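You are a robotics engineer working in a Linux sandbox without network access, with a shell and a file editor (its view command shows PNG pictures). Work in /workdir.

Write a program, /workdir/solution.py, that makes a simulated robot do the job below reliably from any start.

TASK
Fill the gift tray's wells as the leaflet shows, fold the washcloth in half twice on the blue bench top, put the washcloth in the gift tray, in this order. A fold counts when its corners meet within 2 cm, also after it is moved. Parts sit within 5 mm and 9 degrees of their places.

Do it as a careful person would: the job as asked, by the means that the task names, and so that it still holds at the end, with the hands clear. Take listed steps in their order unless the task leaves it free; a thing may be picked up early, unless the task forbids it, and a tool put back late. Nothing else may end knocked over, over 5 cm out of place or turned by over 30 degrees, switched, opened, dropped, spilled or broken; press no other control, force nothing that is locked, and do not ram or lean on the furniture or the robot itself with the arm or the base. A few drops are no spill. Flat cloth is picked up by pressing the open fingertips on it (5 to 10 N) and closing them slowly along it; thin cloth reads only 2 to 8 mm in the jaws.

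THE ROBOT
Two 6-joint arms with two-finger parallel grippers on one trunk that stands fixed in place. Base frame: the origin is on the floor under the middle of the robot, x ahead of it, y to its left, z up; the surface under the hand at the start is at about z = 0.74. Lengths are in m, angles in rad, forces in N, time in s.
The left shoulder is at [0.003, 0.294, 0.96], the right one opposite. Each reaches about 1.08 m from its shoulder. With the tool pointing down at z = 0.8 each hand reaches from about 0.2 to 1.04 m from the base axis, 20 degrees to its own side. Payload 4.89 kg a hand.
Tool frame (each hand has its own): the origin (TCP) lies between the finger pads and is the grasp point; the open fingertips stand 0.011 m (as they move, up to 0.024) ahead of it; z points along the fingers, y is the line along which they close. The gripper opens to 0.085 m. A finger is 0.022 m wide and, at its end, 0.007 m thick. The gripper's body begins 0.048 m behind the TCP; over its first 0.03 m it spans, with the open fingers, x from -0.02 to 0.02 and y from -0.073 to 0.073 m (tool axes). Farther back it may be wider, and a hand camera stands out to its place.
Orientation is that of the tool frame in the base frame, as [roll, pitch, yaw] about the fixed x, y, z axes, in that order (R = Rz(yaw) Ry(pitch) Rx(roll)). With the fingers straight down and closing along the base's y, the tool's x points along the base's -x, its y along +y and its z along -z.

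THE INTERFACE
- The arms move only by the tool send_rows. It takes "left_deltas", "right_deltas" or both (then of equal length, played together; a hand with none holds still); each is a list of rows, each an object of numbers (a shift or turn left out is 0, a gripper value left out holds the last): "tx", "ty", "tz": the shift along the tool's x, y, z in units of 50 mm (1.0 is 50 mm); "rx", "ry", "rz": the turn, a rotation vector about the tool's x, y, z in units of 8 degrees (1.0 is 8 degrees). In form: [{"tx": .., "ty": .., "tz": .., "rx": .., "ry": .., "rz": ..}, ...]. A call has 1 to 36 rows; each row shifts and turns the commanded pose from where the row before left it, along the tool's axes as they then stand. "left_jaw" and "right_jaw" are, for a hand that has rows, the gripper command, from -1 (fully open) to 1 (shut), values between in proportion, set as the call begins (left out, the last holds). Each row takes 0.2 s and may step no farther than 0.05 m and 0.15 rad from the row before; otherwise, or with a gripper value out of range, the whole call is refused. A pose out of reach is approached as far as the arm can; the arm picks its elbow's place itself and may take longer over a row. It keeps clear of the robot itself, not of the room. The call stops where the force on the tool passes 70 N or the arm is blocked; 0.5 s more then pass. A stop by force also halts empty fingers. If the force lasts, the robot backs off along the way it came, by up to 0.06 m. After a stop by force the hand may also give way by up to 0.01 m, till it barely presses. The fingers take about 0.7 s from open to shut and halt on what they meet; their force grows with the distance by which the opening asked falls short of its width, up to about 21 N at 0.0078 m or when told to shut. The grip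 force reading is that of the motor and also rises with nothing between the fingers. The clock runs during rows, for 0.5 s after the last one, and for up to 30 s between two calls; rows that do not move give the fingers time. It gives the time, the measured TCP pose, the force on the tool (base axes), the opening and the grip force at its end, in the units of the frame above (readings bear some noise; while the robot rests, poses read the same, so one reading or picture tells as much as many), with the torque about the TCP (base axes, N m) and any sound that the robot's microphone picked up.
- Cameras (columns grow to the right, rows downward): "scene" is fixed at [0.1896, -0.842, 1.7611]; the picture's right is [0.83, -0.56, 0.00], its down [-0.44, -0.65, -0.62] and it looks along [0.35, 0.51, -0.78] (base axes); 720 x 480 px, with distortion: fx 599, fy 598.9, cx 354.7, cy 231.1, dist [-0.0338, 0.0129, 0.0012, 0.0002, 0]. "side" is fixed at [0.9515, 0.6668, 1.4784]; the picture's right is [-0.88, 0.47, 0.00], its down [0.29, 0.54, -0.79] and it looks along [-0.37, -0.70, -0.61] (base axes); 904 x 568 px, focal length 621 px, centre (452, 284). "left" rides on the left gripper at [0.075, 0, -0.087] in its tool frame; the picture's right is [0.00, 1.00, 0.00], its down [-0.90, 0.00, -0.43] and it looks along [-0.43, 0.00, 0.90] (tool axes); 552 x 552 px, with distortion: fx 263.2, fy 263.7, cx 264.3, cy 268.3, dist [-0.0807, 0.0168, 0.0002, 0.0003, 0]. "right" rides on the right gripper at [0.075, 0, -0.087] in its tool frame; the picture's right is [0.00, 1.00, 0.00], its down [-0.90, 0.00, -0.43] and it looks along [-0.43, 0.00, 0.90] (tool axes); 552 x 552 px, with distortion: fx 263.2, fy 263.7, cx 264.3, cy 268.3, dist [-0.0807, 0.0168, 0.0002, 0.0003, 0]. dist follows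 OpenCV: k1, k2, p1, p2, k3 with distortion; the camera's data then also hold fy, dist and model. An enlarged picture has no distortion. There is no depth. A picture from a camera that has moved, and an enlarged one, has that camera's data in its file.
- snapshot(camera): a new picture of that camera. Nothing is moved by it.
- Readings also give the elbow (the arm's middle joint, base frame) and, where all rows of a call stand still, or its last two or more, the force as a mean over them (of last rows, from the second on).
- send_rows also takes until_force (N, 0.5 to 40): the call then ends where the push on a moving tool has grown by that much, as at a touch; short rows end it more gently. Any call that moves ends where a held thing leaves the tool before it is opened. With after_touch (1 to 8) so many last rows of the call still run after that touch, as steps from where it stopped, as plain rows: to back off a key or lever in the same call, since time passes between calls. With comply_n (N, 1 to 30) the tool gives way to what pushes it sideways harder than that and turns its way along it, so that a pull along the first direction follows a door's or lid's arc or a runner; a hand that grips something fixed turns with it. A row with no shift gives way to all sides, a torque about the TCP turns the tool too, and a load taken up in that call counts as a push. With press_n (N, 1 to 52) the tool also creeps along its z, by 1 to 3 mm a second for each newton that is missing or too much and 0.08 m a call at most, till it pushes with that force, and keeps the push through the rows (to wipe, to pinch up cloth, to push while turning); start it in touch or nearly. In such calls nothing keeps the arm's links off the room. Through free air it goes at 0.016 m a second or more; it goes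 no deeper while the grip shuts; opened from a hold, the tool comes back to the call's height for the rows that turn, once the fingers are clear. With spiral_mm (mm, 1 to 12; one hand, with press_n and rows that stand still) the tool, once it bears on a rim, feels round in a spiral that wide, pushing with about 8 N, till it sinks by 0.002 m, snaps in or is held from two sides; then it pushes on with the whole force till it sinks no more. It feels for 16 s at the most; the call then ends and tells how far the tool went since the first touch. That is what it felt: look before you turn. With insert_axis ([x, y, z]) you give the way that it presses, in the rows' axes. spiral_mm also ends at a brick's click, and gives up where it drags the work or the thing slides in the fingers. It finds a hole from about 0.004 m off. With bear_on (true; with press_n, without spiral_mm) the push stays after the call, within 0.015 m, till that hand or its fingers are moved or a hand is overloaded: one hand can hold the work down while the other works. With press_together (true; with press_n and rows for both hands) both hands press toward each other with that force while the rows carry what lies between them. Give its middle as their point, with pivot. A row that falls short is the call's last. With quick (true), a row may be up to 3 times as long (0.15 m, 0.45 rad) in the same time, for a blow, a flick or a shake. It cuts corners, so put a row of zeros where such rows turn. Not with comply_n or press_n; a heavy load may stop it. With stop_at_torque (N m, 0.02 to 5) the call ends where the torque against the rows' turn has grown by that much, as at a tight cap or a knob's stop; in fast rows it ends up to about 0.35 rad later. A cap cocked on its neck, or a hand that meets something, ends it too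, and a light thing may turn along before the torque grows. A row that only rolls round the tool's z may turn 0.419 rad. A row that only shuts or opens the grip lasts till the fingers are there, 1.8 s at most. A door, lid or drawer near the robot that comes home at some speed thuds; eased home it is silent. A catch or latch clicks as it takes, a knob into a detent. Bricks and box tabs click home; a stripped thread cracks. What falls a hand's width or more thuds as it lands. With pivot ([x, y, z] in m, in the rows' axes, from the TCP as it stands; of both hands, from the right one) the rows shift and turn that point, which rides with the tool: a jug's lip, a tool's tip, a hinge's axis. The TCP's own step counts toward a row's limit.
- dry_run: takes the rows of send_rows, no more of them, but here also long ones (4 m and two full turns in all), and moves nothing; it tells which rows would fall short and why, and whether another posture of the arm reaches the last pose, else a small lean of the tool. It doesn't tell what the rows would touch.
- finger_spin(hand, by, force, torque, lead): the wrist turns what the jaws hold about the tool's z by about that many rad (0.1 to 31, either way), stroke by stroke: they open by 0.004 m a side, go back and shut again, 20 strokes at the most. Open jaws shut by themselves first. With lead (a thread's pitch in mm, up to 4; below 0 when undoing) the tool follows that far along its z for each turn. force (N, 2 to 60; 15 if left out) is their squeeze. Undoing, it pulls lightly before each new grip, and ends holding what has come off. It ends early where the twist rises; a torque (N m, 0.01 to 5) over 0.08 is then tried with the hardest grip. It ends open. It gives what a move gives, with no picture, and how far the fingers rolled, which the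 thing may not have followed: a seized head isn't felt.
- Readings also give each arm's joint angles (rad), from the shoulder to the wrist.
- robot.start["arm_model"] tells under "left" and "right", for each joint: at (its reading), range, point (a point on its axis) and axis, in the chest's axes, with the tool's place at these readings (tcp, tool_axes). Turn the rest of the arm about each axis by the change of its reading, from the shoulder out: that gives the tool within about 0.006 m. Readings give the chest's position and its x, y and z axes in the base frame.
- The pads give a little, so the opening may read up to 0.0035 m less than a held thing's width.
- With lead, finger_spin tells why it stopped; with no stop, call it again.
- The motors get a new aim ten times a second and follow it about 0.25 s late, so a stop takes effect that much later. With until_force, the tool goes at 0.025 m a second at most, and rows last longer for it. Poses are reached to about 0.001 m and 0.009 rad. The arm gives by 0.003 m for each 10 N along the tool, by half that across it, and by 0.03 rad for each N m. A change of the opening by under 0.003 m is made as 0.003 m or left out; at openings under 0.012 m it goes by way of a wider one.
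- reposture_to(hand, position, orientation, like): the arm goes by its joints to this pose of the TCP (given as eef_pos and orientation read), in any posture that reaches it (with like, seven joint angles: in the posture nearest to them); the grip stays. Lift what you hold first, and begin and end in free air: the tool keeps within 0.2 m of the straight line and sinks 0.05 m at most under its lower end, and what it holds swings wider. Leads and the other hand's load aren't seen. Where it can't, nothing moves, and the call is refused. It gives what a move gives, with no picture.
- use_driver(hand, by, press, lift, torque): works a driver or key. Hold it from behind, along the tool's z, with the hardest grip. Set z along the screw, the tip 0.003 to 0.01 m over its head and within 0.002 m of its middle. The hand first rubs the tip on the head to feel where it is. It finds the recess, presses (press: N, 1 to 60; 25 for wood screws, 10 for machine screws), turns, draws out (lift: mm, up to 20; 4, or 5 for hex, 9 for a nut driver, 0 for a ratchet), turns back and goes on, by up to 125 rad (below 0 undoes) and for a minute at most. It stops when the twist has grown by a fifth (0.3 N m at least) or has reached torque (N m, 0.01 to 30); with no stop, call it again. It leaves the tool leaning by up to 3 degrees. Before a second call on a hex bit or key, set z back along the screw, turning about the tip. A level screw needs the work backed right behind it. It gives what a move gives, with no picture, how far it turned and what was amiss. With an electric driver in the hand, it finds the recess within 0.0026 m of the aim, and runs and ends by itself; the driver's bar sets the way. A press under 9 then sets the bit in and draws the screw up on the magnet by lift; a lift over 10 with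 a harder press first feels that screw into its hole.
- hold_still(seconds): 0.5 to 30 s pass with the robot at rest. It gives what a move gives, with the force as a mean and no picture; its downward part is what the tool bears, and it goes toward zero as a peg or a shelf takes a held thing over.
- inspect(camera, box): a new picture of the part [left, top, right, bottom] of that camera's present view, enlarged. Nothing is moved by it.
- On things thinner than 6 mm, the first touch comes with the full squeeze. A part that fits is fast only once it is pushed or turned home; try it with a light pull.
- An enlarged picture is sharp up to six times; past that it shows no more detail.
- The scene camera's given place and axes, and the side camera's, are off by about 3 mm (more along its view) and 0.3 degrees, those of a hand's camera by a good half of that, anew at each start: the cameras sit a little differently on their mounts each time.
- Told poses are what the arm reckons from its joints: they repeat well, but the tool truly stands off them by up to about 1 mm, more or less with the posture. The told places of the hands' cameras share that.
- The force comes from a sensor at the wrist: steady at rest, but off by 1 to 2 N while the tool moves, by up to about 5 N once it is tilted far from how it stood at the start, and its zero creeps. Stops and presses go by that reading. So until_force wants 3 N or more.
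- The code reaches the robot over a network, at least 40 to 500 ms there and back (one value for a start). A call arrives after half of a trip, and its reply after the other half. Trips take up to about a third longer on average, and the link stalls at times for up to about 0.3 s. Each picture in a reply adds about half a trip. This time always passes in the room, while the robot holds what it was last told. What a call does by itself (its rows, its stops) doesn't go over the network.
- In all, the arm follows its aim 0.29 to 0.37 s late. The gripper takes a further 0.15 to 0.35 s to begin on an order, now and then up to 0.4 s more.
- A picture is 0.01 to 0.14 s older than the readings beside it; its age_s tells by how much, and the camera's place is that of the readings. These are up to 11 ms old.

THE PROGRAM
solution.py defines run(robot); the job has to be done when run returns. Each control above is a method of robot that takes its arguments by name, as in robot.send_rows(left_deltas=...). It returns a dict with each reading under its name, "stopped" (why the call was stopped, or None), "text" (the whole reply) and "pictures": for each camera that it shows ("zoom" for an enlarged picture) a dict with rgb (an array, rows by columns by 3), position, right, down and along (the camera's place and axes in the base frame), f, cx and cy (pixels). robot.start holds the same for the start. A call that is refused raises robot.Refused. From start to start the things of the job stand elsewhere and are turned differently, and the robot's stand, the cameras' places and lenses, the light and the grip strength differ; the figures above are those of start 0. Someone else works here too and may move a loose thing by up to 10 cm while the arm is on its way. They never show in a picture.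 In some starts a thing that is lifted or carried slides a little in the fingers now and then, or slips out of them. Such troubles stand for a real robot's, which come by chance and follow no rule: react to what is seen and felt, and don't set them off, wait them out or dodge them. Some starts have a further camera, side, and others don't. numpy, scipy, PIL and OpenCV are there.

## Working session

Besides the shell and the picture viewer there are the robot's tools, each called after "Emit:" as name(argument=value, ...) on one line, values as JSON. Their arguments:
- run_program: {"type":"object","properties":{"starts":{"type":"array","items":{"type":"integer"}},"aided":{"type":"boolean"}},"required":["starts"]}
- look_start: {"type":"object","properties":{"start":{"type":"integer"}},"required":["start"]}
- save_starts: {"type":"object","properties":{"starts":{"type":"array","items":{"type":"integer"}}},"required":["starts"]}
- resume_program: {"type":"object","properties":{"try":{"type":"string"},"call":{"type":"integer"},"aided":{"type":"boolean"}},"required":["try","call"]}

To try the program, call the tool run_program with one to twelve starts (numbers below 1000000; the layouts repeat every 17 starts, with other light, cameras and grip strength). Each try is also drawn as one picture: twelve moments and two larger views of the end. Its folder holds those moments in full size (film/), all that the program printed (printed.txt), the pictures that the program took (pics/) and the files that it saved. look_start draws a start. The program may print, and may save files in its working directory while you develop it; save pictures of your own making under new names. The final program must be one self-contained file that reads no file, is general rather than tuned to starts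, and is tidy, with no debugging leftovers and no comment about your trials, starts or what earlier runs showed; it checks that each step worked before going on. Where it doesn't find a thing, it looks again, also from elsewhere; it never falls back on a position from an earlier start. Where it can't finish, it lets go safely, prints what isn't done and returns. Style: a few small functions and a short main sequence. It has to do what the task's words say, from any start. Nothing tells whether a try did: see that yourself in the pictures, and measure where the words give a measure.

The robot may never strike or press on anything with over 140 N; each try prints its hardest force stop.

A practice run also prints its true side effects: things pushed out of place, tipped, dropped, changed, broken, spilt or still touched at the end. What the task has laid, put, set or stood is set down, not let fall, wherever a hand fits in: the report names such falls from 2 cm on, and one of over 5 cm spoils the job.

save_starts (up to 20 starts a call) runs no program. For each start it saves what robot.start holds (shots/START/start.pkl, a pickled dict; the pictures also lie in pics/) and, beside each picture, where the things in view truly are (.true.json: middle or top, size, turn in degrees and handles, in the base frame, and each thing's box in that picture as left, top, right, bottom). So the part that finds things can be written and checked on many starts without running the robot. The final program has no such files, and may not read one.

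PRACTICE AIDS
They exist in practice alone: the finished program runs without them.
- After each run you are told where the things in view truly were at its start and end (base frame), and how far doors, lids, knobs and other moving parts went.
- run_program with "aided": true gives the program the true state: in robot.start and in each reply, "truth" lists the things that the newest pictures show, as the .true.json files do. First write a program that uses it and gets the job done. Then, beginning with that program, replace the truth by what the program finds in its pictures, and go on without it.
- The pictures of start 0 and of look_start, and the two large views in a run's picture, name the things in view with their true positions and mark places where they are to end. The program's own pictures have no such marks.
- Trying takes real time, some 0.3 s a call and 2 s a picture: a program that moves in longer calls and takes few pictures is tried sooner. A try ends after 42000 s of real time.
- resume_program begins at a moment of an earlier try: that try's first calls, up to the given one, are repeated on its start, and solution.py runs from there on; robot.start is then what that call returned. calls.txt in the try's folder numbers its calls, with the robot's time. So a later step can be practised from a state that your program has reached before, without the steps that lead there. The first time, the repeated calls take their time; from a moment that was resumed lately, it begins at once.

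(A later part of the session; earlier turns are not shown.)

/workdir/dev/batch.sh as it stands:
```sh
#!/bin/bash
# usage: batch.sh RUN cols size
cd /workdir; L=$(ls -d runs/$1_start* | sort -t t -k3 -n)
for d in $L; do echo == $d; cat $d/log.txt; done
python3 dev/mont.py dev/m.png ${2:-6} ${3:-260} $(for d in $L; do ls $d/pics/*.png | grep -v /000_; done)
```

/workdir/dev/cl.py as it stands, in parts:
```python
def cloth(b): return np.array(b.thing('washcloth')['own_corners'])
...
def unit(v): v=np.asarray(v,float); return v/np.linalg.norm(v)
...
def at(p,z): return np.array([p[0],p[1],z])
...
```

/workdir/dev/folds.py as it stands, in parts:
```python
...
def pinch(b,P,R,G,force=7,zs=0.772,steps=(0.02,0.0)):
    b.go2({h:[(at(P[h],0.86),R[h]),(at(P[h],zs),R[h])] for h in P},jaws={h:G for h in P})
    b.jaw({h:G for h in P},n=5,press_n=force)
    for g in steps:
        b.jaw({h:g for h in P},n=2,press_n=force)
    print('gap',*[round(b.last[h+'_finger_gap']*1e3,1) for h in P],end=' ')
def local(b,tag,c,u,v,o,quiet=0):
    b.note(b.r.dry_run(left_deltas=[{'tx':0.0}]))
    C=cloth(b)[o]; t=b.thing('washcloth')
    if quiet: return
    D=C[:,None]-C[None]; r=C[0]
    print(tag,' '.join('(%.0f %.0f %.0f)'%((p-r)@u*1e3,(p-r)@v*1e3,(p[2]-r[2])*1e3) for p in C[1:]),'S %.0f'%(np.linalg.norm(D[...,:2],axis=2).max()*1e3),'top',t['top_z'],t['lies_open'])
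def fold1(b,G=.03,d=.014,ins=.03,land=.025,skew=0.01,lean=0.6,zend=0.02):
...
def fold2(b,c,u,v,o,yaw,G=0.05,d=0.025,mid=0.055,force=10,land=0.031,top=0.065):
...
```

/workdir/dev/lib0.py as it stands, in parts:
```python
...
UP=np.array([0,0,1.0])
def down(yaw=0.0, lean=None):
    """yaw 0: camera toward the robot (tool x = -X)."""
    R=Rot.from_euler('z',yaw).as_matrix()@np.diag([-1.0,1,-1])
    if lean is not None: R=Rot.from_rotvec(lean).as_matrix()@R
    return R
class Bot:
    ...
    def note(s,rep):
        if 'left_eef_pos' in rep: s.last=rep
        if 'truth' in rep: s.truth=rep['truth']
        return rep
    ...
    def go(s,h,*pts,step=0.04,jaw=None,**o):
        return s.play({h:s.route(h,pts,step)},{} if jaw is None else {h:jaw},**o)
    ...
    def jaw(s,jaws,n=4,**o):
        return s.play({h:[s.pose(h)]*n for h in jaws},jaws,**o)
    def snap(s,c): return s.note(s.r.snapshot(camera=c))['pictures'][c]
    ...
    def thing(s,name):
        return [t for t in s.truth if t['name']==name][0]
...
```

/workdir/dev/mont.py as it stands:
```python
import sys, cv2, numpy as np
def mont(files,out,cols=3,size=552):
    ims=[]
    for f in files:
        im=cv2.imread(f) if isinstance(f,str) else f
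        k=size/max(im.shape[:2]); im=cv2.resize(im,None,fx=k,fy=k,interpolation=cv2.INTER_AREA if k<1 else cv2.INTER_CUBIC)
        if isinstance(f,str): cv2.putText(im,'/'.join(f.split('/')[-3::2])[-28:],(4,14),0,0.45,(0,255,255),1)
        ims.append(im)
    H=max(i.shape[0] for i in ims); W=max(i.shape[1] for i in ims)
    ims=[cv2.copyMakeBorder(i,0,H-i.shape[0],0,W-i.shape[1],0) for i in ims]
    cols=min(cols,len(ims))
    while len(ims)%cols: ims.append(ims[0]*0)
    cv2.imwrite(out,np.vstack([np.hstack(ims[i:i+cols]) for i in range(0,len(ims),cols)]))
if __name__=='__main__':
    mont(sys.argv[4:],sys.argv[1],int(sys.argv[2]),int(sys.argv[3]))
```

```bash
cd /workdir; bash dev/batch.sh 011 6 300 | grep -v FOLD1
```

```text
== runs/011_start4
{'G': 0.07, 'side': 'spine', 'e': 0.045, 'lat': 0.02}
gap 8.0 FOLD2 (3 -9 7) (-8 -13 11) (-3 -4 21) S 15 top 0.771 0.27
gap 16.5 pinched3 (3 -8 7) (-7 -12 11) (-2 -0 23) S 14 top 0.781 0.2
hang (-4 -21 5) (-15 -34 16) (-14 -42 40) S 44 top 0.916 0.12
low (-7 -3 5) (-10 -19 11) (-10 -2 19) S 22 top 0.791 0.2
END (-7 -3 5) (-9 -24 7) (-10 -9 16) S 26 top 0.787 0.26
off centre [-0.006  0.007]
== runs/011_start21
{'G': 0.07, 'side': 'spine', 'e': 0.045, 'lat': 0}
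gap 8.8 FOLD2 (2 -9 7) (-8 -12 12) (-3 -3 22) S 14 top 0.77 0.27
gap 22.0 pinched3 (4 -8 7) (-7 -12 12) (-2 -1 25) S 14 top 0.781 0.2
hang (5 -15 8) (-7 -23 17) (-7 -31 39) S 32 top 0.915 0.12
low (3 -11 4) (5 -31 7) (4 -17 23) S 31 top 0.793 0.19
END (2 -11 2) (-6 -29 3) (-5 -17 19) S 29 top 0.785 0.24
off centre [-0.001  0.004]
== runs/011_start38
{'G': 0.07, 'side': 'spine', 'e': 0.04, 'lat': 0.02}
gap 8.4 FOLD2 (1 -8 7) (-9 -14 11) (-4 -4 21) S 17 top 0.772 0.27
gap 15.1 pinched3 (1 -7 7) (-10 -12 12) (-3 -1 25) S 16 top 0.785 0.22
hang (-8 -17 15) (-15 -26 16) (-13 -40 35) S 42 top 0.923 0.13
low (-10 11 6) (-10 1 13) (-5 14 20) S 15 top 0.794 0.2
END (-9 10 6) (-10 0 12) (-9 12 18) S 15 top 0.783 0.26
off centre [-0.004  0.003]
== runs/011_start55
{'G': 0.07, 'side': 'far', 'e': 0.045, 'lat': 0.02}
gap 7.8 FOLD2 (4 -9 7) (-8 -11 12) (-4 -2 23) S 14 top 0.77 0.28
gap 18.1 pinched3 (3 -9 7) (-8 -11 11) (-4 -1 24) S 14 top 0.787 0.18
hang (-16 -10 20) (-30 -10 13) (-40 -3 28) S 40 top 0.917 0.12
low (15 -14 10) (-6 -1 12) (3 3 27) S 25 top 0.793 0.18
END (14 -14 9) (-7 -2 10) (-1 1 22) S 25 top 0.792 0.22
off centre [ 0.015 -0.009]
== runs/011_start72
{'G': 0.07, 'side': 'far', 'e': 0.045, 'lat': 0}
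gap 7.5 FOLD2 (3 -8 7) (-7 -13 12) (-2 -3 22) S 15 top 0.771 0.27
gap 16.5 pinched3 (2 -8 7) (-8 -11 12) (-2 -0 23) S 14 top 0.785 0.18
hang (-15 -17 19) (-28 -21 16) (-40 -13 33) S 42 top 0.919 0.12
low (6 -15 6) (-6 -14 10) (3 -9 23) S 16 top 0.794 0.19
END (8 -14 6) (-4 -16 10) (4 -10 22) S 16 top 0.79 0.23
off centre [ 0.014 -0.008]
== runs/011_start89
{'G': 0.07, 'side': 'far', 'e': 0.04, 'lat': 0.02}
gap 8.5 FOLD2 (3 -9 7) (-7 -11 12) (-2 -3 23) S 13 top 0.77 0.27
gap 18.5 pinched3 (3 -8 7) (-7 -10 12) (-1 -0 25) S 12 top 0.781 0.2
hang (-22 -29 28) (-38 -24 26) (-43 -21 42) S 48 top 0.921 0.12
low (20 -27 6) (11 -26 13) (19 -19 21) S 33 top 0.805 0.2
END (19 -27 6) (11 -26 12) (18 -19 21) S 33 top 0.806 0.22
off centre [ 0.015 -0.01 ]
== runs/011_start106
{'G': 0.07, 'side': 'cc', 'e': 0.056}
gap 8.2 FOLD2 (3 -9 7) (-9 -11 11) (-3 -1 22) S 14 top 0.771 0.27
gap 13.3 gap 15.0 pinched3 (0 -8 7) (-11 -9 12) (-1 2 23) S 15 top 0.786 0.18
hang (-13 -24 29) (-21 -17 27) (-25 -18 47) S 31 top 0.965 0.12
low (14 5 10) (2 12 16) (17 21 27) S 27 top 0.795 0.2
END (12 5 10) (0 11 16) (12 21 24) S 24 top 0.785 0.25
off centre [0.016 0.008]
== runs/011_start123
{'G': 0.06, 'side': 'oc', 'e': 0.052, 'lean': -0.5}
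gap 7.5 FOLD2 (1 -9 7) (-10 -12 11) (-4 -2 21) S 16 top 0.771 0.27
gap 9.2 gap 16.4 pinched3 (4 -5 1) (-9 -9 1) (-5 1 4) S 14 top 0.784 0.19
hang (5 -9 7) (-8 -11 9) (2 -2 21) S 14 top 0.967 0.12
low (9 -4 4) (-6 -6 5) (6 3 14) S 16 top 0.794 0.19
END (9 -1 6) (-0 -3 12) (-2 6 16) S 13 top 0.781 0.25
off centre [-0.019 -0.023]
== runs/011_start140
{'G': 0.07, 'side': 'oc', 'e': 0.056, 'lean': -0.25}
gap 8.0 FOLD2 (3 -9 7) (-8 -10 12) (-4 -2 22) S 13 top 0.77 0.27
gap 12.4 gap 16.4 pinched3 (5 -8 2) (-6 -8 2) (-2 2 6) S 12 top 0.79 0.18
hang (16 -11 12) (4 -14 14) (8 -5 26) S 19 top 0.964 0.13
low (1 -31 2) (-11 -35 3) (-7 -25 13) S 37 top 0.803 0.18
END (-18 -68 1) (-35 -70 1) (-39 -65 5) S 78 top 0.783 0.25
off centre [-0.018 -0.024]
== runs/011_start157
{'G': 0.06, 'side': 'open', 'e': 0.042, 'lat': 0.035, 'lean': -0.5}
gap 7.1 FOLD2 (3 -9 7) (-9 -11 11) (-3 -3 22) S 14 top 0.771 0.28
gap 13.3 gap 16.0 pinched3 (2 -1 5) (-9 -5 8) (-4 -1 15) S 12 top 0.786 0.19
hang (-3 0 21) (-13 -1 28) (-6 7 41) S 13 top 0.922 0.11
low (-2 9 11) (-13 8 18) (-6 16 30) S 17 top 0.795 0.19
END (-1 10 6) (-13 12 10) (-10 18 25) S 21 top 0.79 0.24
off centre [-0.001 -0.024]
== runs/011_start174
{'G': 0.06, 'side': 'near', 'e': 0.042, 'lat': 0.035, 'lean': -0.5}
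gap 9.9 FOLD2 (1 -7 7) (-7 -10 13) (-3 -1 22) S 12 top 0.769 0.27
gap 19.5 pinched3 (1 -7 2) (-11 -7 7) (-4 5 13) S 14 top 0.78 0.22
hang (-7 -5 23) (-8 -10 36) (5 -1 44) S 16 top 0.92 0.13
low (-35 -6 2) (-38 -11 22) (-23 -1 28) S 39 top 0.789 0.2
END (-44 -5 0) (-54 -12 0) (-55 -1 15) S 55 top 0.784 0.25
off centre [-0.015 -0.013]
== runs/011_start191
{'G': 0.07, 'side': 'spine', 'e': 0.025, 'lat': 0.02, 'need': 0.007, 'lean': 0.4}
gap 8.0 FOLD2 (1 -7 8) (-7 -11 13) (-3 -1 22) S 13 top 0.769 0.27
gap 11.2 pinched3 (1 -7 7) (-8 -9 13) (-2 1 24) S 12 top 0.782 0.23
hang (-3 -15 29) (-7 -19 37) (-9 -28 62) S 30 top 0.934 0.13
low (-16 -37 1) (-22 -38 6) (-25 -20 15) S 43 top 0.793 0.23
END (-13 -39 1) (-20 -40 6) (-24 -25 13) S 45 top 0.789 0.25
off centre [-0.002  0.008]
```

View /workdir/dev/m.png

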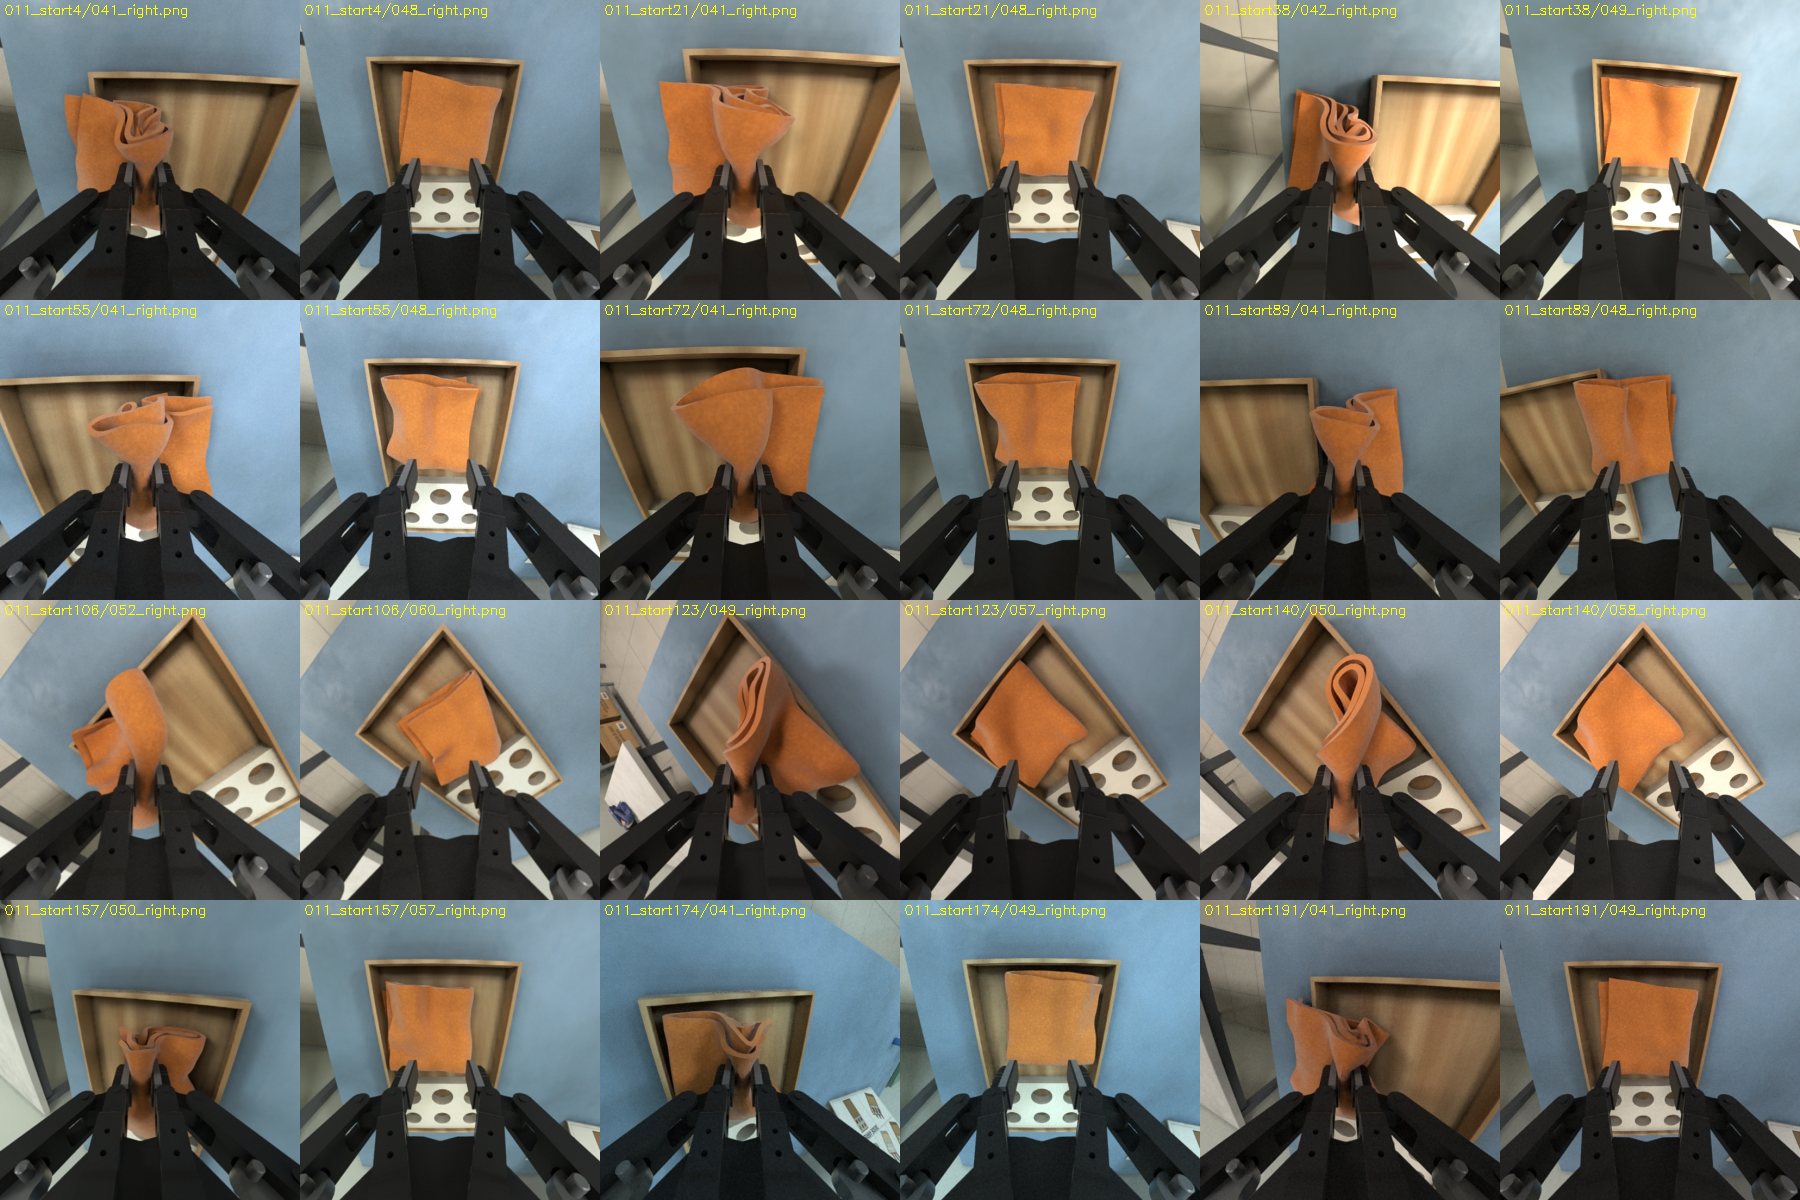

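```bash
cd /workdir; cat > dev/e10.py <<'EOF'
def rel(b,tag,o,a,floor):
    b.note(b.r.dry_run(left_deltas=[{'tx':0.0}])); C=cloth(b)[o]; p,R=b.pose('right'); t=p+0.022*R[:,2]; n=np.cross(UP,a)
    D=C[:,None]-C[None]
    print(tag,'tip %.0f'%((t[2]-floor)*1e3),' '.join('(%.0f %.0f %.0f)'%((q-t)@a*1e3,(q-t)@n*1e3,(q[2]-t[2])*1e3) for q in C),'S %.0f'%(np.linalg.norm(D[...,:2],axis=2).max()*1e3),b.thing('washcloth')['top_z'])
def carry(b,c,u,v,o,yaw,G,side,fl,lat=0,force=10,lean=-.5,need=0.014,H=0.048,tilt=0,back=0.0):
    h='right'; e=fl+G/2
    tray=[t for t in b.truth if t['name']=='gift tray' and 'top' in t][0]
    a={'near':-u,'open':-v,'oc':unit(-u-v)}[side]
    n={'open':-u,'near':-v,'oc':0*u}[side]
    diag=side=='oc'; half=0.099 if diag else 0.07
    ya=np.arctan2(a[1],a[0]); ty=(ya+0.01)%np.pi-np.pi/2-0.01
    R=down(ty); R0=Rot.from_rotvec(np.cross(UP,a)*tilt).as_matrix()@R
    for k in range(3):
        m=cloth(b)[o].mean(0)+0.07*u+0.07*v
        P=m+a*(half-e)+lat*n
        pinch(b,{h:P+a*0.03*tilt},{h:R0},G,force,zs=0.783,steps=[g for g in (0.065,0.05,0.035) if g<G-0.005]+[0.0])
        if b.last[h+'_finger_gap']>=need or k==2: break
        rel(b,'miss',o,a,0.74)
        b.jaw({h:G*.6},n=2,press_n=7); b.jaw({h:G},n=2,press_n=7); b.go(h,(at(P,0.81),R)); rel(b,'undone',o,a,0.74); force+=4
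    rel(b,'pinched',o,a,0.74)
    tyaw=np.radians(tray['yaw'])+(np.pi/4 if diag else 0)
    per=np.pi/2 if diag else np.pi
    dy=(tyaw-ya+per/2)%per-per/2
    Z=Rot.from_euler('z',dy); a2=Z.apply(a); u2,v2=Z.apply(u),Z.apply(v)
    Lb=2*half-e-(G-0.016)/2; z=0.78
    Q=down(ty+dy); T=np.array(tray['top'])+a2*(half-e+0.008)+Z.apply(lat*n)
    b.go(h,(at(P-a*0.2*Lb,z+0.6*Lb),R),(at(P-a*0.6*Lb,z+Lb),R),(at(P-a*0.7*Lb,z+Lb+0.06),R),step=0.025)
    def pose(s,zz,l):
        QQ=Rot.from_rotvec(np.cross(UP,a2)*l).as_matrix()@Q
        return at(T-a2*s,0.745+zz)-0.023*QQ[:,2],QQ
    b.go(h,pose(1.1*Lb,Lb+0.08,lean*.5),step=0.035); rel(b,'hang',o,a2,0.745)
    b.go(h,pose(1.1*Lb,Lb+0.02,lean*.5),pose(0.6*Lb,0.55*Lb+0.02,lean),pose(0.2*Lb,H+0.005,lean),pose(-back,H,lean),step=0.015); rel(b,'over',o,a2,0.745); b.snap(h)
    b.go(h,pose(0,0.03,lean*.8),pose(0,0.02,0),step=0.008)
    b.jaw({h:0.0},n=4,press_n=7); rel(b,'down',o,a2,0.745)
    for g in (0.03,0.045,G): b.jaw({h:g},n=2,press_n=7)
    b.go(h,(at(T,0.84),Q),(at(tray['top'],0.88),Q),step=0.03); local(b,'END',c,u2,v2,o); b.snap(h)
V=[ dict(G=.06,side='oc',fl=.03),
    dict(G=.07,side='oc',fl=.03),
    dict(G=.08,side='oc',fl=.03),
    dict(G=.07,side='oc',fl=.022,force=14),
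    dict(G=.07,side='oc',fl=.038,back=.01),
    dict(G=.07,side='oc',fl=.022,tilt=.12),
    dict(G=.07,side='open',fl=.012,lat=.035),
    dict(G=.07,side='open',fl=.02,lat=.035,back=.01),
    dict(G=.07,side='open',fl=.012,lat=.02,force=14),
    dict(G=.07,side='near',fl=.012,lat=.035),
    dict(G=.06,side='near',fl=.015,lat=.035,back=.01),
    dict(G=.06,side='open',fl=.003,lat=.035,tilt=.15),
]
def run(robot):
    k=(int(os.getcwd().split('start')[-1])//17)%len(V)
    sys.stdout=open('log.txt','w',buffering=1)
    b=Bot(robot); t0=time.time(); print(V[k])
    a=fold1(b,land=.023,skew=.008)
    fold2(b,*a,d=.028,land=.035,mid=.05)
    carry(b,*a,**V[k])
EOF
cat dev/lib0.py dev/cl.py dev/folds.py dev/e10.py > solution.py; python3 -c "import solution"
```

```text
(no output)
```

Emit:
run_program(starts=[4,21,38,55,72,89,106,123,140,157,174,191], aided=true)

```text
start 4: the program ran to its end; ended at 116 s after 61 calls; force stops 0; side effects: none; picture: runs/012_start4/film.png
truly, at the start (base frame, m): gift tray middle [0.747, -0.436, 0.756], turned -83.0 degrees; shampoo miniature middle [0.529, 0.3, 0.784], turned -137.0 degrees; cologne miniature middle [0.714, 0.325, 0.784], turned 45.0 degrees; lotion miniature middle [0.569, 0.429, 0.784], turned -84.0 degrees; bath salt jar middle [0.608, 0.309, 0.766], turned -20.0 degrees; face cream jar middle [0.708, 0.516, 0.766], turned -34.0 degrees; body scrub jar middle [0.579, 0.492, 0.766], turned -85.0 degrees; washcloth middle [0.697, 0.028, 0.743], its own corners [[0.564, 0.171, 0.743], [0.554, -0.104, 0.743], [0.832, -0.116, 0.743], [0.843, 0.162, 0.744]], 100% lying open; blue bench top top [0.83, 0.05, 0.74], turned 90.0 degrees; gift tray top [0.685, -0.443, 0.745], turned -83.0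 degrees
truly, at the end (base frame, m): gift tray middle [0.747, -0.436, 0.756], turned -83.0 degrees; shampoo miniature middle [0.529, 0.3, 0.784], turned -137.0 degrees; cologne miniature middle [0.714, 0.325, 0.784], turned 45.0 degrees; lotion miniature middle [0.569, 0.429, 0.784], turned -84.0 degrees; bath salt jar middle [0.608, 0.309, 0.766], turned -20.0 degrees; face cream jar middle [0.708, 0.516, 0.766], turned -34.0 degrees; body scrub jar middle [0.579, 0.492, 0.766], turned -85.0 degrees; washcloth middle [0.674, -0.447, 0.758], its own corners [[0.617, -0.524, 0.764], [0.595, -0.434, 0.748], [0.626, -0.53, 0.749], [0.616, -0.534, 0.754]], 29% lying open; blue bench top top [0.83, 0.05, 0.74], turned 90.0 degrees; gift tray top [0.685, -0.443, 0.745], turned -83.0 degrees

start 21: the program ran to its end; ended at 97 s after 51 calls; force stops 0; side effects: none; picture: runs/012_start21/film.png
truly, at the start (base frame, m): gift tray middle [0.747, -0.436, 0.756], turned -83.0 degrees; shampoo miniature middle [0.529, 0.3, 0.784], turned -137.0 degrees; cologne miniature middle [0.714, 0.325, 0.784], turned 45.0 degrees; lotion miniature middle [0.569, 0.429, 0.784], turned -84.0 degrees; bath salt jar middle [0.608, 0.309, 0.766], turned -20.0 degrees; face cream jar middle [0.708, 0.516, 0.766], turned -34.0 degrees; body scrub jar middle [0.579, 0.492, 0.766], turned -85.0 degrees; washcloth middle [0.697, 0.028, 0.743], its own corners [[0.564, 0.171, 0.743], [0.554, -0.104, 0.743], [0.832, -0.116, 0.743], [0.843, 0.162, 0.744]], 100% lying open; blue bench top top [0.83, 0.05, 0.74], turned 90.0 degrees; gift tray top [0.685, -0.443, 0.745], turned -83.0 degrees; leaflet middle [1.012, 0.084, 0.873], turned -100.0 degrees
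truly, at the end (base frame, m): gift tray middle [0.747, -0.436, 0.756], turned -83.0 degrees; shampoo miniature middle [0.529, 0.3, 0.784], turned -137.0 degrees; cologne miniature middle [0.714, 0.325, 0.784], turned 45.0 degrees; lotion miniature middle [0.569, 0.429, 0.784], turned -84.0 degrees; bath salt jar middle [0.608, 0.309, 0.766], turned -20.0 degrees; face cream jar middle [0.708, 0.516, 0.766], turned -34.0 degrees; body scrub jar middle [0.579, 0.492, 0.766], turned -85.0 degrees; washcloth middle [0.68, -0.442, 0.758], its own corners [[0.618, -0.522, 0.766], [0.625, -0.423, 0.748], [0.629, -0.531, 0.749], [0.616, -0.534, 0.754]], 29% lying open; blue bench top top [0.83, 0.05, 0.74], turned 90.0 degrees; gift tray top [0.685, -0.443, 0.745], turned -83.0 degrees

start 38: the program ran to its end; ended at 113 s after 53 calls; force stops 0; side effects: none; picture: runs/012_start38/film.png
truly, at the start (base frame, m): gift tray middle [0.746, -0.436, 0.756], turned -83.0 degrees; shampoo miniature middle [0.529, 0.299, 0.784], turned -137.0 degrees; cologne miniature middle [0.714, 0.324, 0.784], turned 45.0 degrees; lotion miniature middle [0.57, 0.429, 0.784], turned -84.0 degrees; bath salt jar middle [0.608, 0.308, 0.766], turned -20.0 degrees; face cream jar middle [0.708, 0.516, 0.766], turned -34.0 degrees; body scrub jar middle [0.58, 0.492, 0.766], turned -85.0 degrees; washcloth middle [0.697, 0.028, 0.743], its own corners [[0.564, 0.17, 0.743], [0.554, -0.105, 0.743], [0.831, -0.116, 0.743], [0.843, 0.161, 0.744]], 100% lying open; blue bench top top [0.83, 0.05, 0.74], turned 90.0 degrees; gift tray top [0.684, -0.443, 0.745], turned -83.0 degrees
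truly, at the end (base frame, m): gift tray middle [0.746, -0.436, 0.756], turned -83.0 degrees; shampoo miniature middle [0.529, 0.299, 0.784], turned -137.0 degrees; cologne miniature middle [0.714, 0.324, 0.784], turned 45.0 degrees; lotion miniature middle [0.57, 0.429, 0.784], turned -84.0 degrees; bath salt jar middle [0.608, 0.308, 0.766], turned -20.0 degrees; face cream jar middle [0.708, 0.516, 0.766], turned -34.0 degrees; body scrub jar middle [0.58, 0.492, 0.766], turned -85.0 degrees; washcloth middle [0.668, -0.461, 0.757], its own corners [[0.613, -0.523, 0.771], [0.613, -0.531, 0.748], [0.619, -0.533, 0.756], [0.613, -0.533, 0.762]], 26% lying open; blue bench top top [0.83, 0.05, 0.74], turned 90.0 degrees; gift tray top [0.684, -0.443, 0.745], turned -83.0 degrees

start 55: the program ran to its end; ended at 116 s after 61 calls; force stops 0; side effects: none; picture: runs/012_start55/film.png
truly, at the start (base frame, m): gift tray middle [0.746, -0.436, 0.756], turned -83.0 degrees; shampoo miniature middle [0.529, 0.299, 0.784], turned -137.0 degrees; cologne miniature middle [0.714, 0.324, 0.784], turned 45.0 degrees; lotion miniature middle [0.57, 0.429, 0.784], turned -84.0 degrees; bath salt jar middle [0.608, 0.308, 0.766], turned -20.0 degrees; face cream jar middle [0.708, 0.516, 0.766], turned -34.0 degrees; body scrub jar middle [0.58, 0.492, 0.766], turned -85.0 degrees; washcloth middle [0.697, 0.028, 0.743], its own corners [[0.564, 0.17, 0.743], [0.554, -0.105, 0.743], [0.831, -0.116, 0.743], [0.843, 0.161, 0.744]], 100% lying open; blue bench top top [0.83, 0.05, 0.74], turned 90.0 degrees; gift tray top [0.684, -0.443, 0.745], turned -83.0 degrees; leaflet middle [1.012, 0.084, 0.873], turned -100.0 degrees
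truly, at the end (base frame, m): gift tray middle [0.746, -0.436, 0.756], turned -83.0 degrees; shampoo miniature middle [0.529, 0.299, 0.784], turned -137.0 degrees; cologne miniature middle [0.714, 0.324, 0.784], turned 45.0 degrees; lotion miniature middle [0.57, 0.429, 0.784], turned -84.0 degrees; bath salt jar middle [0.608, 0.308, 0.766], turned -20.0 degrees; face cream jar middle [0.708, 0.516, 0.766], turned -34.0 degrees; body scrub jar middle [0.58, 0.492, 0.766], turned -85.0 degrees; washcloth middle [0.677, -0.446, 0.758], its own corners [[0.614, -0.523, 0.761], [0.612, -0.431, 0.748], [0.635, -0.524, 0.748], [0.619, -0.536, 0.751]], 29% lying open; blue bench top top [0.83, 0.05, 0.74], turned 90.0 degrees; gift tray top [0.684, -0.443, 0.745], turned -83.0 degrees

start 72: the program ran to its end; ended at 109 s after 61 calls; force stops 0; side effects: none; picture: runs/012_start72/film.png
truly, at the start (base frame, m): gift tray middle [0.746, -0.436, 0.756], turned -83.0 degrees; shampoo miniature middle [0.529, 0.299, 0.784], turned -137.0 degrees; cologne miniature middle [0.714, 0.324, 0.784], turned 45.0 degrees; lotion miniature middle [0.57, 0.429, 0.784], turned -84.0 degrees; bath salt jar middle [0.608, 0.308, 0.766], turned -20.0 degrees; face cream jar middle [0.708, 0.516, 0.766], turned -34.0 degrees; body scrub jar middle [0.58, 0.492, 0.766], turned -85.0 degrees; washcloth middle [0.697, 0.028, 0.743], its own corners [[0.564, 0.17, 0.743], [0.554, -0.105, 0.743], [0.831, -0.116, 0.743], [0.843, 0.161, 0.744]], 100% lying open; blue bench top top [0.83, 0.05, 0.74], turned 90.0 degrees; gift tray top [0.684, -0.443, 0.745], turned -83.0 degrees
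truly, at the end (base frame, m): gift tray middle [0.746, -0.436, 0.756], turned -83.0 degrees; shampoo miniature middle [0.529, 0.299, 0.784], turned -137.0 degrees; cologne miniature middle [0.714, 0.324, 0.784], turned 45.0 degrees; lotion miniature middle [0.57, 0.429, 0.784], turned -84.0 degrees; bath salt jar middle [0.608, 0.308, 0.766], turned -20.0 degrees; face cream jar middle [0.708, 0.516, 0.766], turned -34.0 degrees; body scrub jar middle [0.58, 0.492, 0.766], turned -85.0 degrees; washcloth middle [0.676, -0.447, 0.759], its own corners [[0.618, -0.521, 0.78], [0.617, -0.428, 0.748], [0.641, -0.502, 0.748], [0.621, -0.538, 0.762]], 28% lying open; blue bench top top [0.83, 0.05, 0.74], turned 90.0 degrees; gift tray top [0.684, -0.443, 0.745], turned -83.0 degrees

start 89: the program ran to its end; ended at 93 s after 51 calls; force stops 0; side effects: none; picture: runs/012_start89/film.png
truly, at the start (base frame, m): gift tray middle [0.746, -0.436, 0.756], turned -83.0 degrees; shampoo miniature middle [0.529, 0.299, 0.784], turned -137.0 degrees; cologne miniature middle [0.714, 0.324, 0.784], turned 45.0 degrees; lotion miniature middle [0.57, 0.429, 0.784], turned -84.0 degrees; bath salt jar middle [0.608, 0.308, 0.766], turned -20.0 degrees; face cream jar middle [0.708, 0.516, 0.766], turned -34.0 degrees; body scrub jar middle [0.58, 0.492, 0.766], turned -85.0 degrees; washcloth middle [0.697, 0.028, 0.743], its own corners [[0.564, 0.17, 0.743], [0.554, -0.105, 0.743], [0.831, -0.116, 0.743], [0.843, 0.161, 0.744]], 100% lying open; blue bench top top [0.83, 0.05, 0.74], turned 90.0 degrees; gift tray top [0.684, -0.443, 0.745], turned -83.0 degrees
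truly, at the end (base frame, m): gift tray middle [0.746, -0.436, 0.756], turned -83.0 degrees; shampoo miniature middle [0.529, 0.299, 0.784], turned -137.0 degrees; cologne miniature middle [0.714, 0.324, 0.784], turned 45.0 degrees; lotion miniature middle [0.57, 0.429, 0.784], turned -84.0 degrees; bath salt jar middle [0.608, 0.308, 0.766], turned -20.0 degrees; face cream jar middle [0.708, 0.516, 0.766], turned -34.0 degrees; body scrub jar middle [0.58, 0.492, 0.766], turned -85.0 degrees; washcloth middle [0.669, -0.464, 0.758], its own corners [[0.616, -0.526, 0.765], [0.607, -0.532, 0.748], [0.628, -0.525, 0.754], [0.613, -0.535, 0.758]], 26% lying open; blue bench top top [0.83, 0.05, 0.74], turned 90.0 degrees; gift tray top [0.684, -0.443, 0.745], turned -83.0 degrees

start 106: the program ran to its end; ended at 87 s after 41 calls; force stops 0; side effects: none; picture: runs/012_start106/film.png
truly, at the start (base frame, m): gift tray middle [0.746, -0.436, 0.756], turned -83.0 degrees; shampoo miniature middle [0.529, 0.299, 0.784], turned -137.0 degrees; cologne miniature middle [0.714, 0.324, 0.784], turned 45.0 degrees; lotion miniature middle [0.57, 0.429, 0.784], turned -84.0 degrees; bath salt jar middle [0.608, 0.308, 0.766], turned -20.0 degrees; face cream jar middle [0.708, 0.516, 0.766], turned -34.0 degrees; body scrub jar middle [0.58, 0.492, 0.766], turned -85.0 degrees; washcloth middle [0.697, 0.028, 0.743], its own corners [[0.564, 0.17, 0.743], [0.554, -0.105, 0.743], [0.831, -0.116, 0.743], [0.843, 0.161, 0.744]], 100% lying open; blue bench top top [0.83, 0.05, 0.74], turned 90.0 degrees; gift tray top [0.684, -0.443, 0.745], turned -83.0 degrees
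truly, at the end (base frame, m): gift tray middle [0.746, -0.436, 0.756], turned -83.0 degrees; shampoo miniature middle [0.529, 0.299, 0.784], turned -137.0 degrees; cologne miniature middle [0.714, 0.324, 0.784], turned 45.0 degrees; lotion miniature middle [0.57, 0.429, 0.784], turned -84.0 degrees; bath salt jar middle [0.608, 0.308, 0.766], turned -20.0 degrees; face cream jar middle [0.708, 0.516, 0.766], turned -34.0 degrees; body scrub jar middle [0.58, 0.492, 0.766], turned -85.0 degrees; washcloth middle [0.681, -0.474, 0.762], its own corners [[0.624, -0.528, 0.771], [0.624, -0.526, 0.748], [0.628, -0.531, 0.754], [0.62, -0.538, 0.758]], 23% lying open; blue bench top top [0.83, 0.05, 0.74], turned 90.0 degrees; gift tray top [0.684, -0.443, 0.745], turned -83.0 degrees

start 123: the program ran to its end; ended at 72 s after 41 calls; force stops 0; side effects: none; picture: runs/012_start123/film.png
truly, at the start (base frame, m): gift tray middle [0.746, -0.436, 0.756], turned -83.0 degrees; shampoo miniature middle [0.529, 0.299, 0.784], turned -137.0 degrees; cologne miniature middle [0.714, 0.324, 0.784], turned 45.0 degrees; lotion miniature middle [0.57, 0.429, 0.784], turned -84.0 degrees; bath salt jar middle [0.608, 0.308, 0.766], turned -20.0 degrees; face cream jar middle [0.708, 0.516, 0.766], turned -34.0 degrees; body scrub jar middle [0.58, 0.492, 0.766], turned -85.0 degrees; washcloth middle [0.697, 0.028, 0.743], its own corners [[0.564, 0.17, 0.743], [0.554, -0.105, 0.743], [0.831, -0.116, 0.743], [0.843, 0.161, 0.744]], 100% lying open; blue bench top top [0.83, 0.05, 0.74], turned 90.0 degrees; gift tray top [0.684, -0.443, 0.745], turned -83.0 degrees
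truly, at the end (base frame, m): gift tray middle [0.746, -0.436, 0.756], turned -83.0 degrees; shampoo miniature middle [0.529, 0.299, 0.784], turned -137.0 degrees; cologne miniature middle [0.714, 0.324, 0.784], turned 45.0 degrees; lotion miniature middle [0.57, 0.429, 0.784], turned -84.0 degrees; bath salt jar middle [0.608, 0.308, 0.766], turned -20.0 degrees; face cream jar middle [0.708, 0.516, 0.766], turned -34.0 degrees; body scrub jar middle [0.58, 0.492, 0.766], turned -85.0 degrees; washcloth middle [0.679, -0.466, 0.76], its own corners [[0.625, -0.525, 0.772], [0.623, -0.523, 0.748], [0.625, -0.528, 0.754], [0.619, -0.536, 0.758]], 24% lying open; blue bench top top [0.83, 0.05, 0.74], turned 90.0 degrees; gift tray top [0.684, -0.443, 0.745], turned -83.0 degrees

start 140: the program ran to its end; ended at 75 s after 41 calls; force stops 0; side effects: none; picture: runs/012_start140/film.png
truly, at the start (base frame, m): gift tray middle [0.746, -0.436, 0.756], turned -83.0 degrees; shampoo miniature middle [0.529, 0.299, 0.784], turned -137.0 degrees; cologne miniature middle [0.714, 0.324, 0.784], turned 45.0 degrees; lotion miniature middle [0.57, 0.429, 0.784], turned -84.0 degrees; bath salt jar middle [0.608, 0.308, 0.766], turned -20.0 degrees; face cream jar middle [0.708, 0.516, 0.766], turned -34.0 degrees; body scrub jar middle [0.58, 0.492, 0.766], turned -85.0 degrees; washcloth middle [0.697, 0.028, 0.743], its own corners [[0.564, 0.17, 0.743], [0.554, -0.105, 0.743], [0.831, -0.116, 0.743], [0.843, 0.161, 0.744]], 100% lying open; blue bench top top [0.83, 0.05, 0.74], turned 90.0 degrees; gift tray top [0.684, -0.443, 0.745], turned -83.0 degrees
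truly, at the end (base frame, m): gift tray middle [0.746, -0.436, 0.756], turned -83.0 degrees; shampoo miniature middle [0.529, 0.299, 0.784], turned -137.0 degrees; cologne miniature middle [0.714, 0.324, 0.784], turned 45.0 degrees; lotion miniature middle [0.57, 0.429, 0.784], turned -84.0 degrees; bath salt jar middle [0.608, 0.308, 0.766], turned -20.0 degrees; face cream jar middle [0.708, 0.516, 0.766], turned -34.0 degrees; body scrub jar middle [0.58, 0.492, 0.766], turned -85.0 degrees; washcloth middle [0.682, -0.466, 0.757], its own corners [[0.621, -0.524, 0.766], [0.629, -0.537, 0.748], [0.628, -0.536, 0.755], [0.618, -0.538, 0.759]], 26% lying open; blue bench top top [0.83, 0.05, 0.74], turned 90.0 degrees; gift tray top [0.684, -0.443, 0.745], turned -83.0 degrees

start 157: the program ran to its end; ended at 78 s after 41 calls; force stops 0; side effects: none; picture: runs/012_start157/film.png
truly, at the start (base frame, m): gift tray middle [0.746, -0.436, 0.756], turned -83.0 degrees; shampoo miniature middle [0.529, 0.299, 0.784], turned -137.0 degrees; cologne miniature middle [0.714, 0.324, 0.784], turned 45.0 degrees; lotion miniature middle [0.57, 0.429, 0.784], turned -84.0 degrees; bath salt jar middle [0.608, 0.308, 0.766], turned -20.0 degrees; face cream jar middle [0.708, 0.516, 0.766], turned -34.0 degrees; body scrub jar middle [0.58, 0.492, 0.766], turned -85.0 degrees; washcloth middle [0.697, 0.028, 0.743], its own corners [[0.564, 0.17, 0.743], [0.554, -0.105, 0.743], [0.831, -0.116, 0.743], [0.843, 0.161, 0.744]], 100% lying open; blue bench top top [0.83, 0.05, 0.74], turned 90.0 degrees; gift tray top [0.684, -0.443, 0.745], turned -83.0 degrees
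truly, at the end (base frame, m): gift tray middle [0.746, -0.436, 0.756], turned -83.0 degrees; shampoo miniature middle [0.529, 0.299, 0.784], turned -137.0 degrees; cologne miniature middle [0.714, 0.324, 0.784], turned 45.0 degrees; lotion miniature middle [0.57, 0.429, 0.784], turned -84.0 degrees; bath salt jar middle [0.608, 0.308, 0.766], turned -20.0 degrees; face cream jar middle [0.708, 0.516, 0.766], turned -34.0 degrees; body scrub jar middle [0.58, 0.492, 0.766], turned -85.0 degrees; washcloth middle [0.672, -0.428, 0.758], its own corners [[0.607, -0.374, 0.767], [0.599, -0.375, 0.748], [0.601, -0.386, 0.754], [0.598, -0.374, 0.76]], 26% lying open; blue bench top top [0.83, 0.05, 0.74], turned 90.0 degrees; gift tray top [0.684, -0.443, 0.745], turned -83.0 degrees

start 174: the program ran to its end; ended at 81 s after 41 calls; force stops 0; side effects: none; picture: runs/012_start174/film.png
truly, at the start (base frame, m): gift tray middle [0.746, -0.436, 0.756], turned -83.0 degrees; shampoo miniature middle [0.529, 0.299, 0.784], turned -137.0 degrees; cologne miniature middle [0.714, 0.324, 0.784], turned 45.0 degrees; lotion miniature middle [0.57, 0.429, 0.784], turned -84.0 degrees; bath salt jar middle [0.608, 0.308, 0.766], turned -20.0 degrees; face cream jar middle [0.708, 0.516, 0.766], turned -34.0 degrees; body scrub jar middle [0.58, 0.492, 0.766], turned -85.0 degrees; washcloth middle [0.697, 0.028, 0.743], its own corners [[0.564, 0.17, 0.743], [0.554, -0.105, 0.743], [0.831, -0.116, 0.743], [0.843, 0.161, 0.744]], 100% lying open; blue bench top top [0.83, 0.05, 0.74], turned 90.0 degrees; gift tray top [0.684, -0.443, 0.745], turned -83.0 degrees
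truly, at the end (base frame, m): gift tray middle [0.746, -0.436, 0.756], turned -83.0 degrees; shampoo miniature middle [0.529, 0.299, 0.784], turned -137.0 degrees; cologne miniature middle [0.714, 0.324, 0.784], turned 45.0 degrees; lotion miniature middle [0.57, 0.429, 0.784], turned -84.0 degrees; bath salt jar middle [0.608, 0.308, 0.766], turned -20.0 degrees; face cream jar middle [0.708, 0.516, 0.766], turned -34.0 degrees; body scrub jar middle [0.58, 0.492, 0.766], turned -85.0 degrees; washcloth middle [0.671, -0.431, 0.757], its own corners [[0.61, -0.376, 0.772], [0.604, -0.372, 0.748], [0.599, -0.379, 0.756], [0.6, -0.371, 0.762]], 26% lying open; blue bench top top [0.83, 0.05, 0.74], turned 90.0 degrees; gift tray top [0.684, -0.443, 0.745], turned -83.0 degrees

start 191: the program ran to its end; ended at 72 s after 41 calls; force stops 0; side effects: none; picture: runs/012_start191/film.png
truly, at the start (base frame, m): gift tray middle [0.746, -0.436, 0.756], turned -83.0 degrees; shampoo miniature middle [0.529, 0.299, 0.784], turned -137.0 degrees; cologne miniature middle [0.714, 0.324, 0.784], turned 45.0 degrees; lotion miniature middle [0.57, 0.429, 0.784], turned -84.0 degrees; bath salt jar middle [0.608, 0.308, 0.766], turned -20.0 degrees; face cream jar middle [0.708, 0.516, 0.766], turned -34.0 degrees; body scrub jar middle [0.58, 0.492, 0.766], turned -85.0 degrees; washcloth middle [0.697, 0.028, 0.743], its own corners [[0.564, 0.17, 0.743], [0.554, -0.105, 0.743], [0.831, -0.116, 0.743], [0.843, 0.161, 0.744]], 100% lying open; blue bench top top [0.83, 0.05, 0.74], turned 90.0 degrees; gift tray top [0.684, -0.443, 0.745], turned -83.0 degrees; leaflet middle [1.012, 0.084, 0.873], turned -100.0 degrees
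truly, at the end (base frame, m): gift tray middle [0.746, -0.436, 0.756], turned -83.0 degrees; shampoo miniature middle [0.529, 0.299, 0.784], turned -137.0 degrees; cologne miniature middle [0.714, 0.324, 0.784], turned 45.0 degrees; lotion miniature middle [0.57, 0.429, 0.784], turned -84.0 degrees; bath salt jar middle [0.608, 0.308, 0.766], turned -20.0 degrees; face cream jar middle [0.708, 0.516, 0.766], turned -34.0 degrees; body scrub jar middle [0.58, 0.492, 0.766], turned -85.0 degrees; washcloth middle [0.679, -0.47, 0.76], its own corners [[0.624, -0.532, 0.785], [0.627, -0.537, 0.748], [0.631, -0.537, 0.757], [0.62, -0.538, 0.764]], 25% lying open; blue bench top top [0.83, 0.05, 0.74], turned 90.0 degrees; gift tray top [0.684, -0.443, 0.745], turned -83.0 degrees
```

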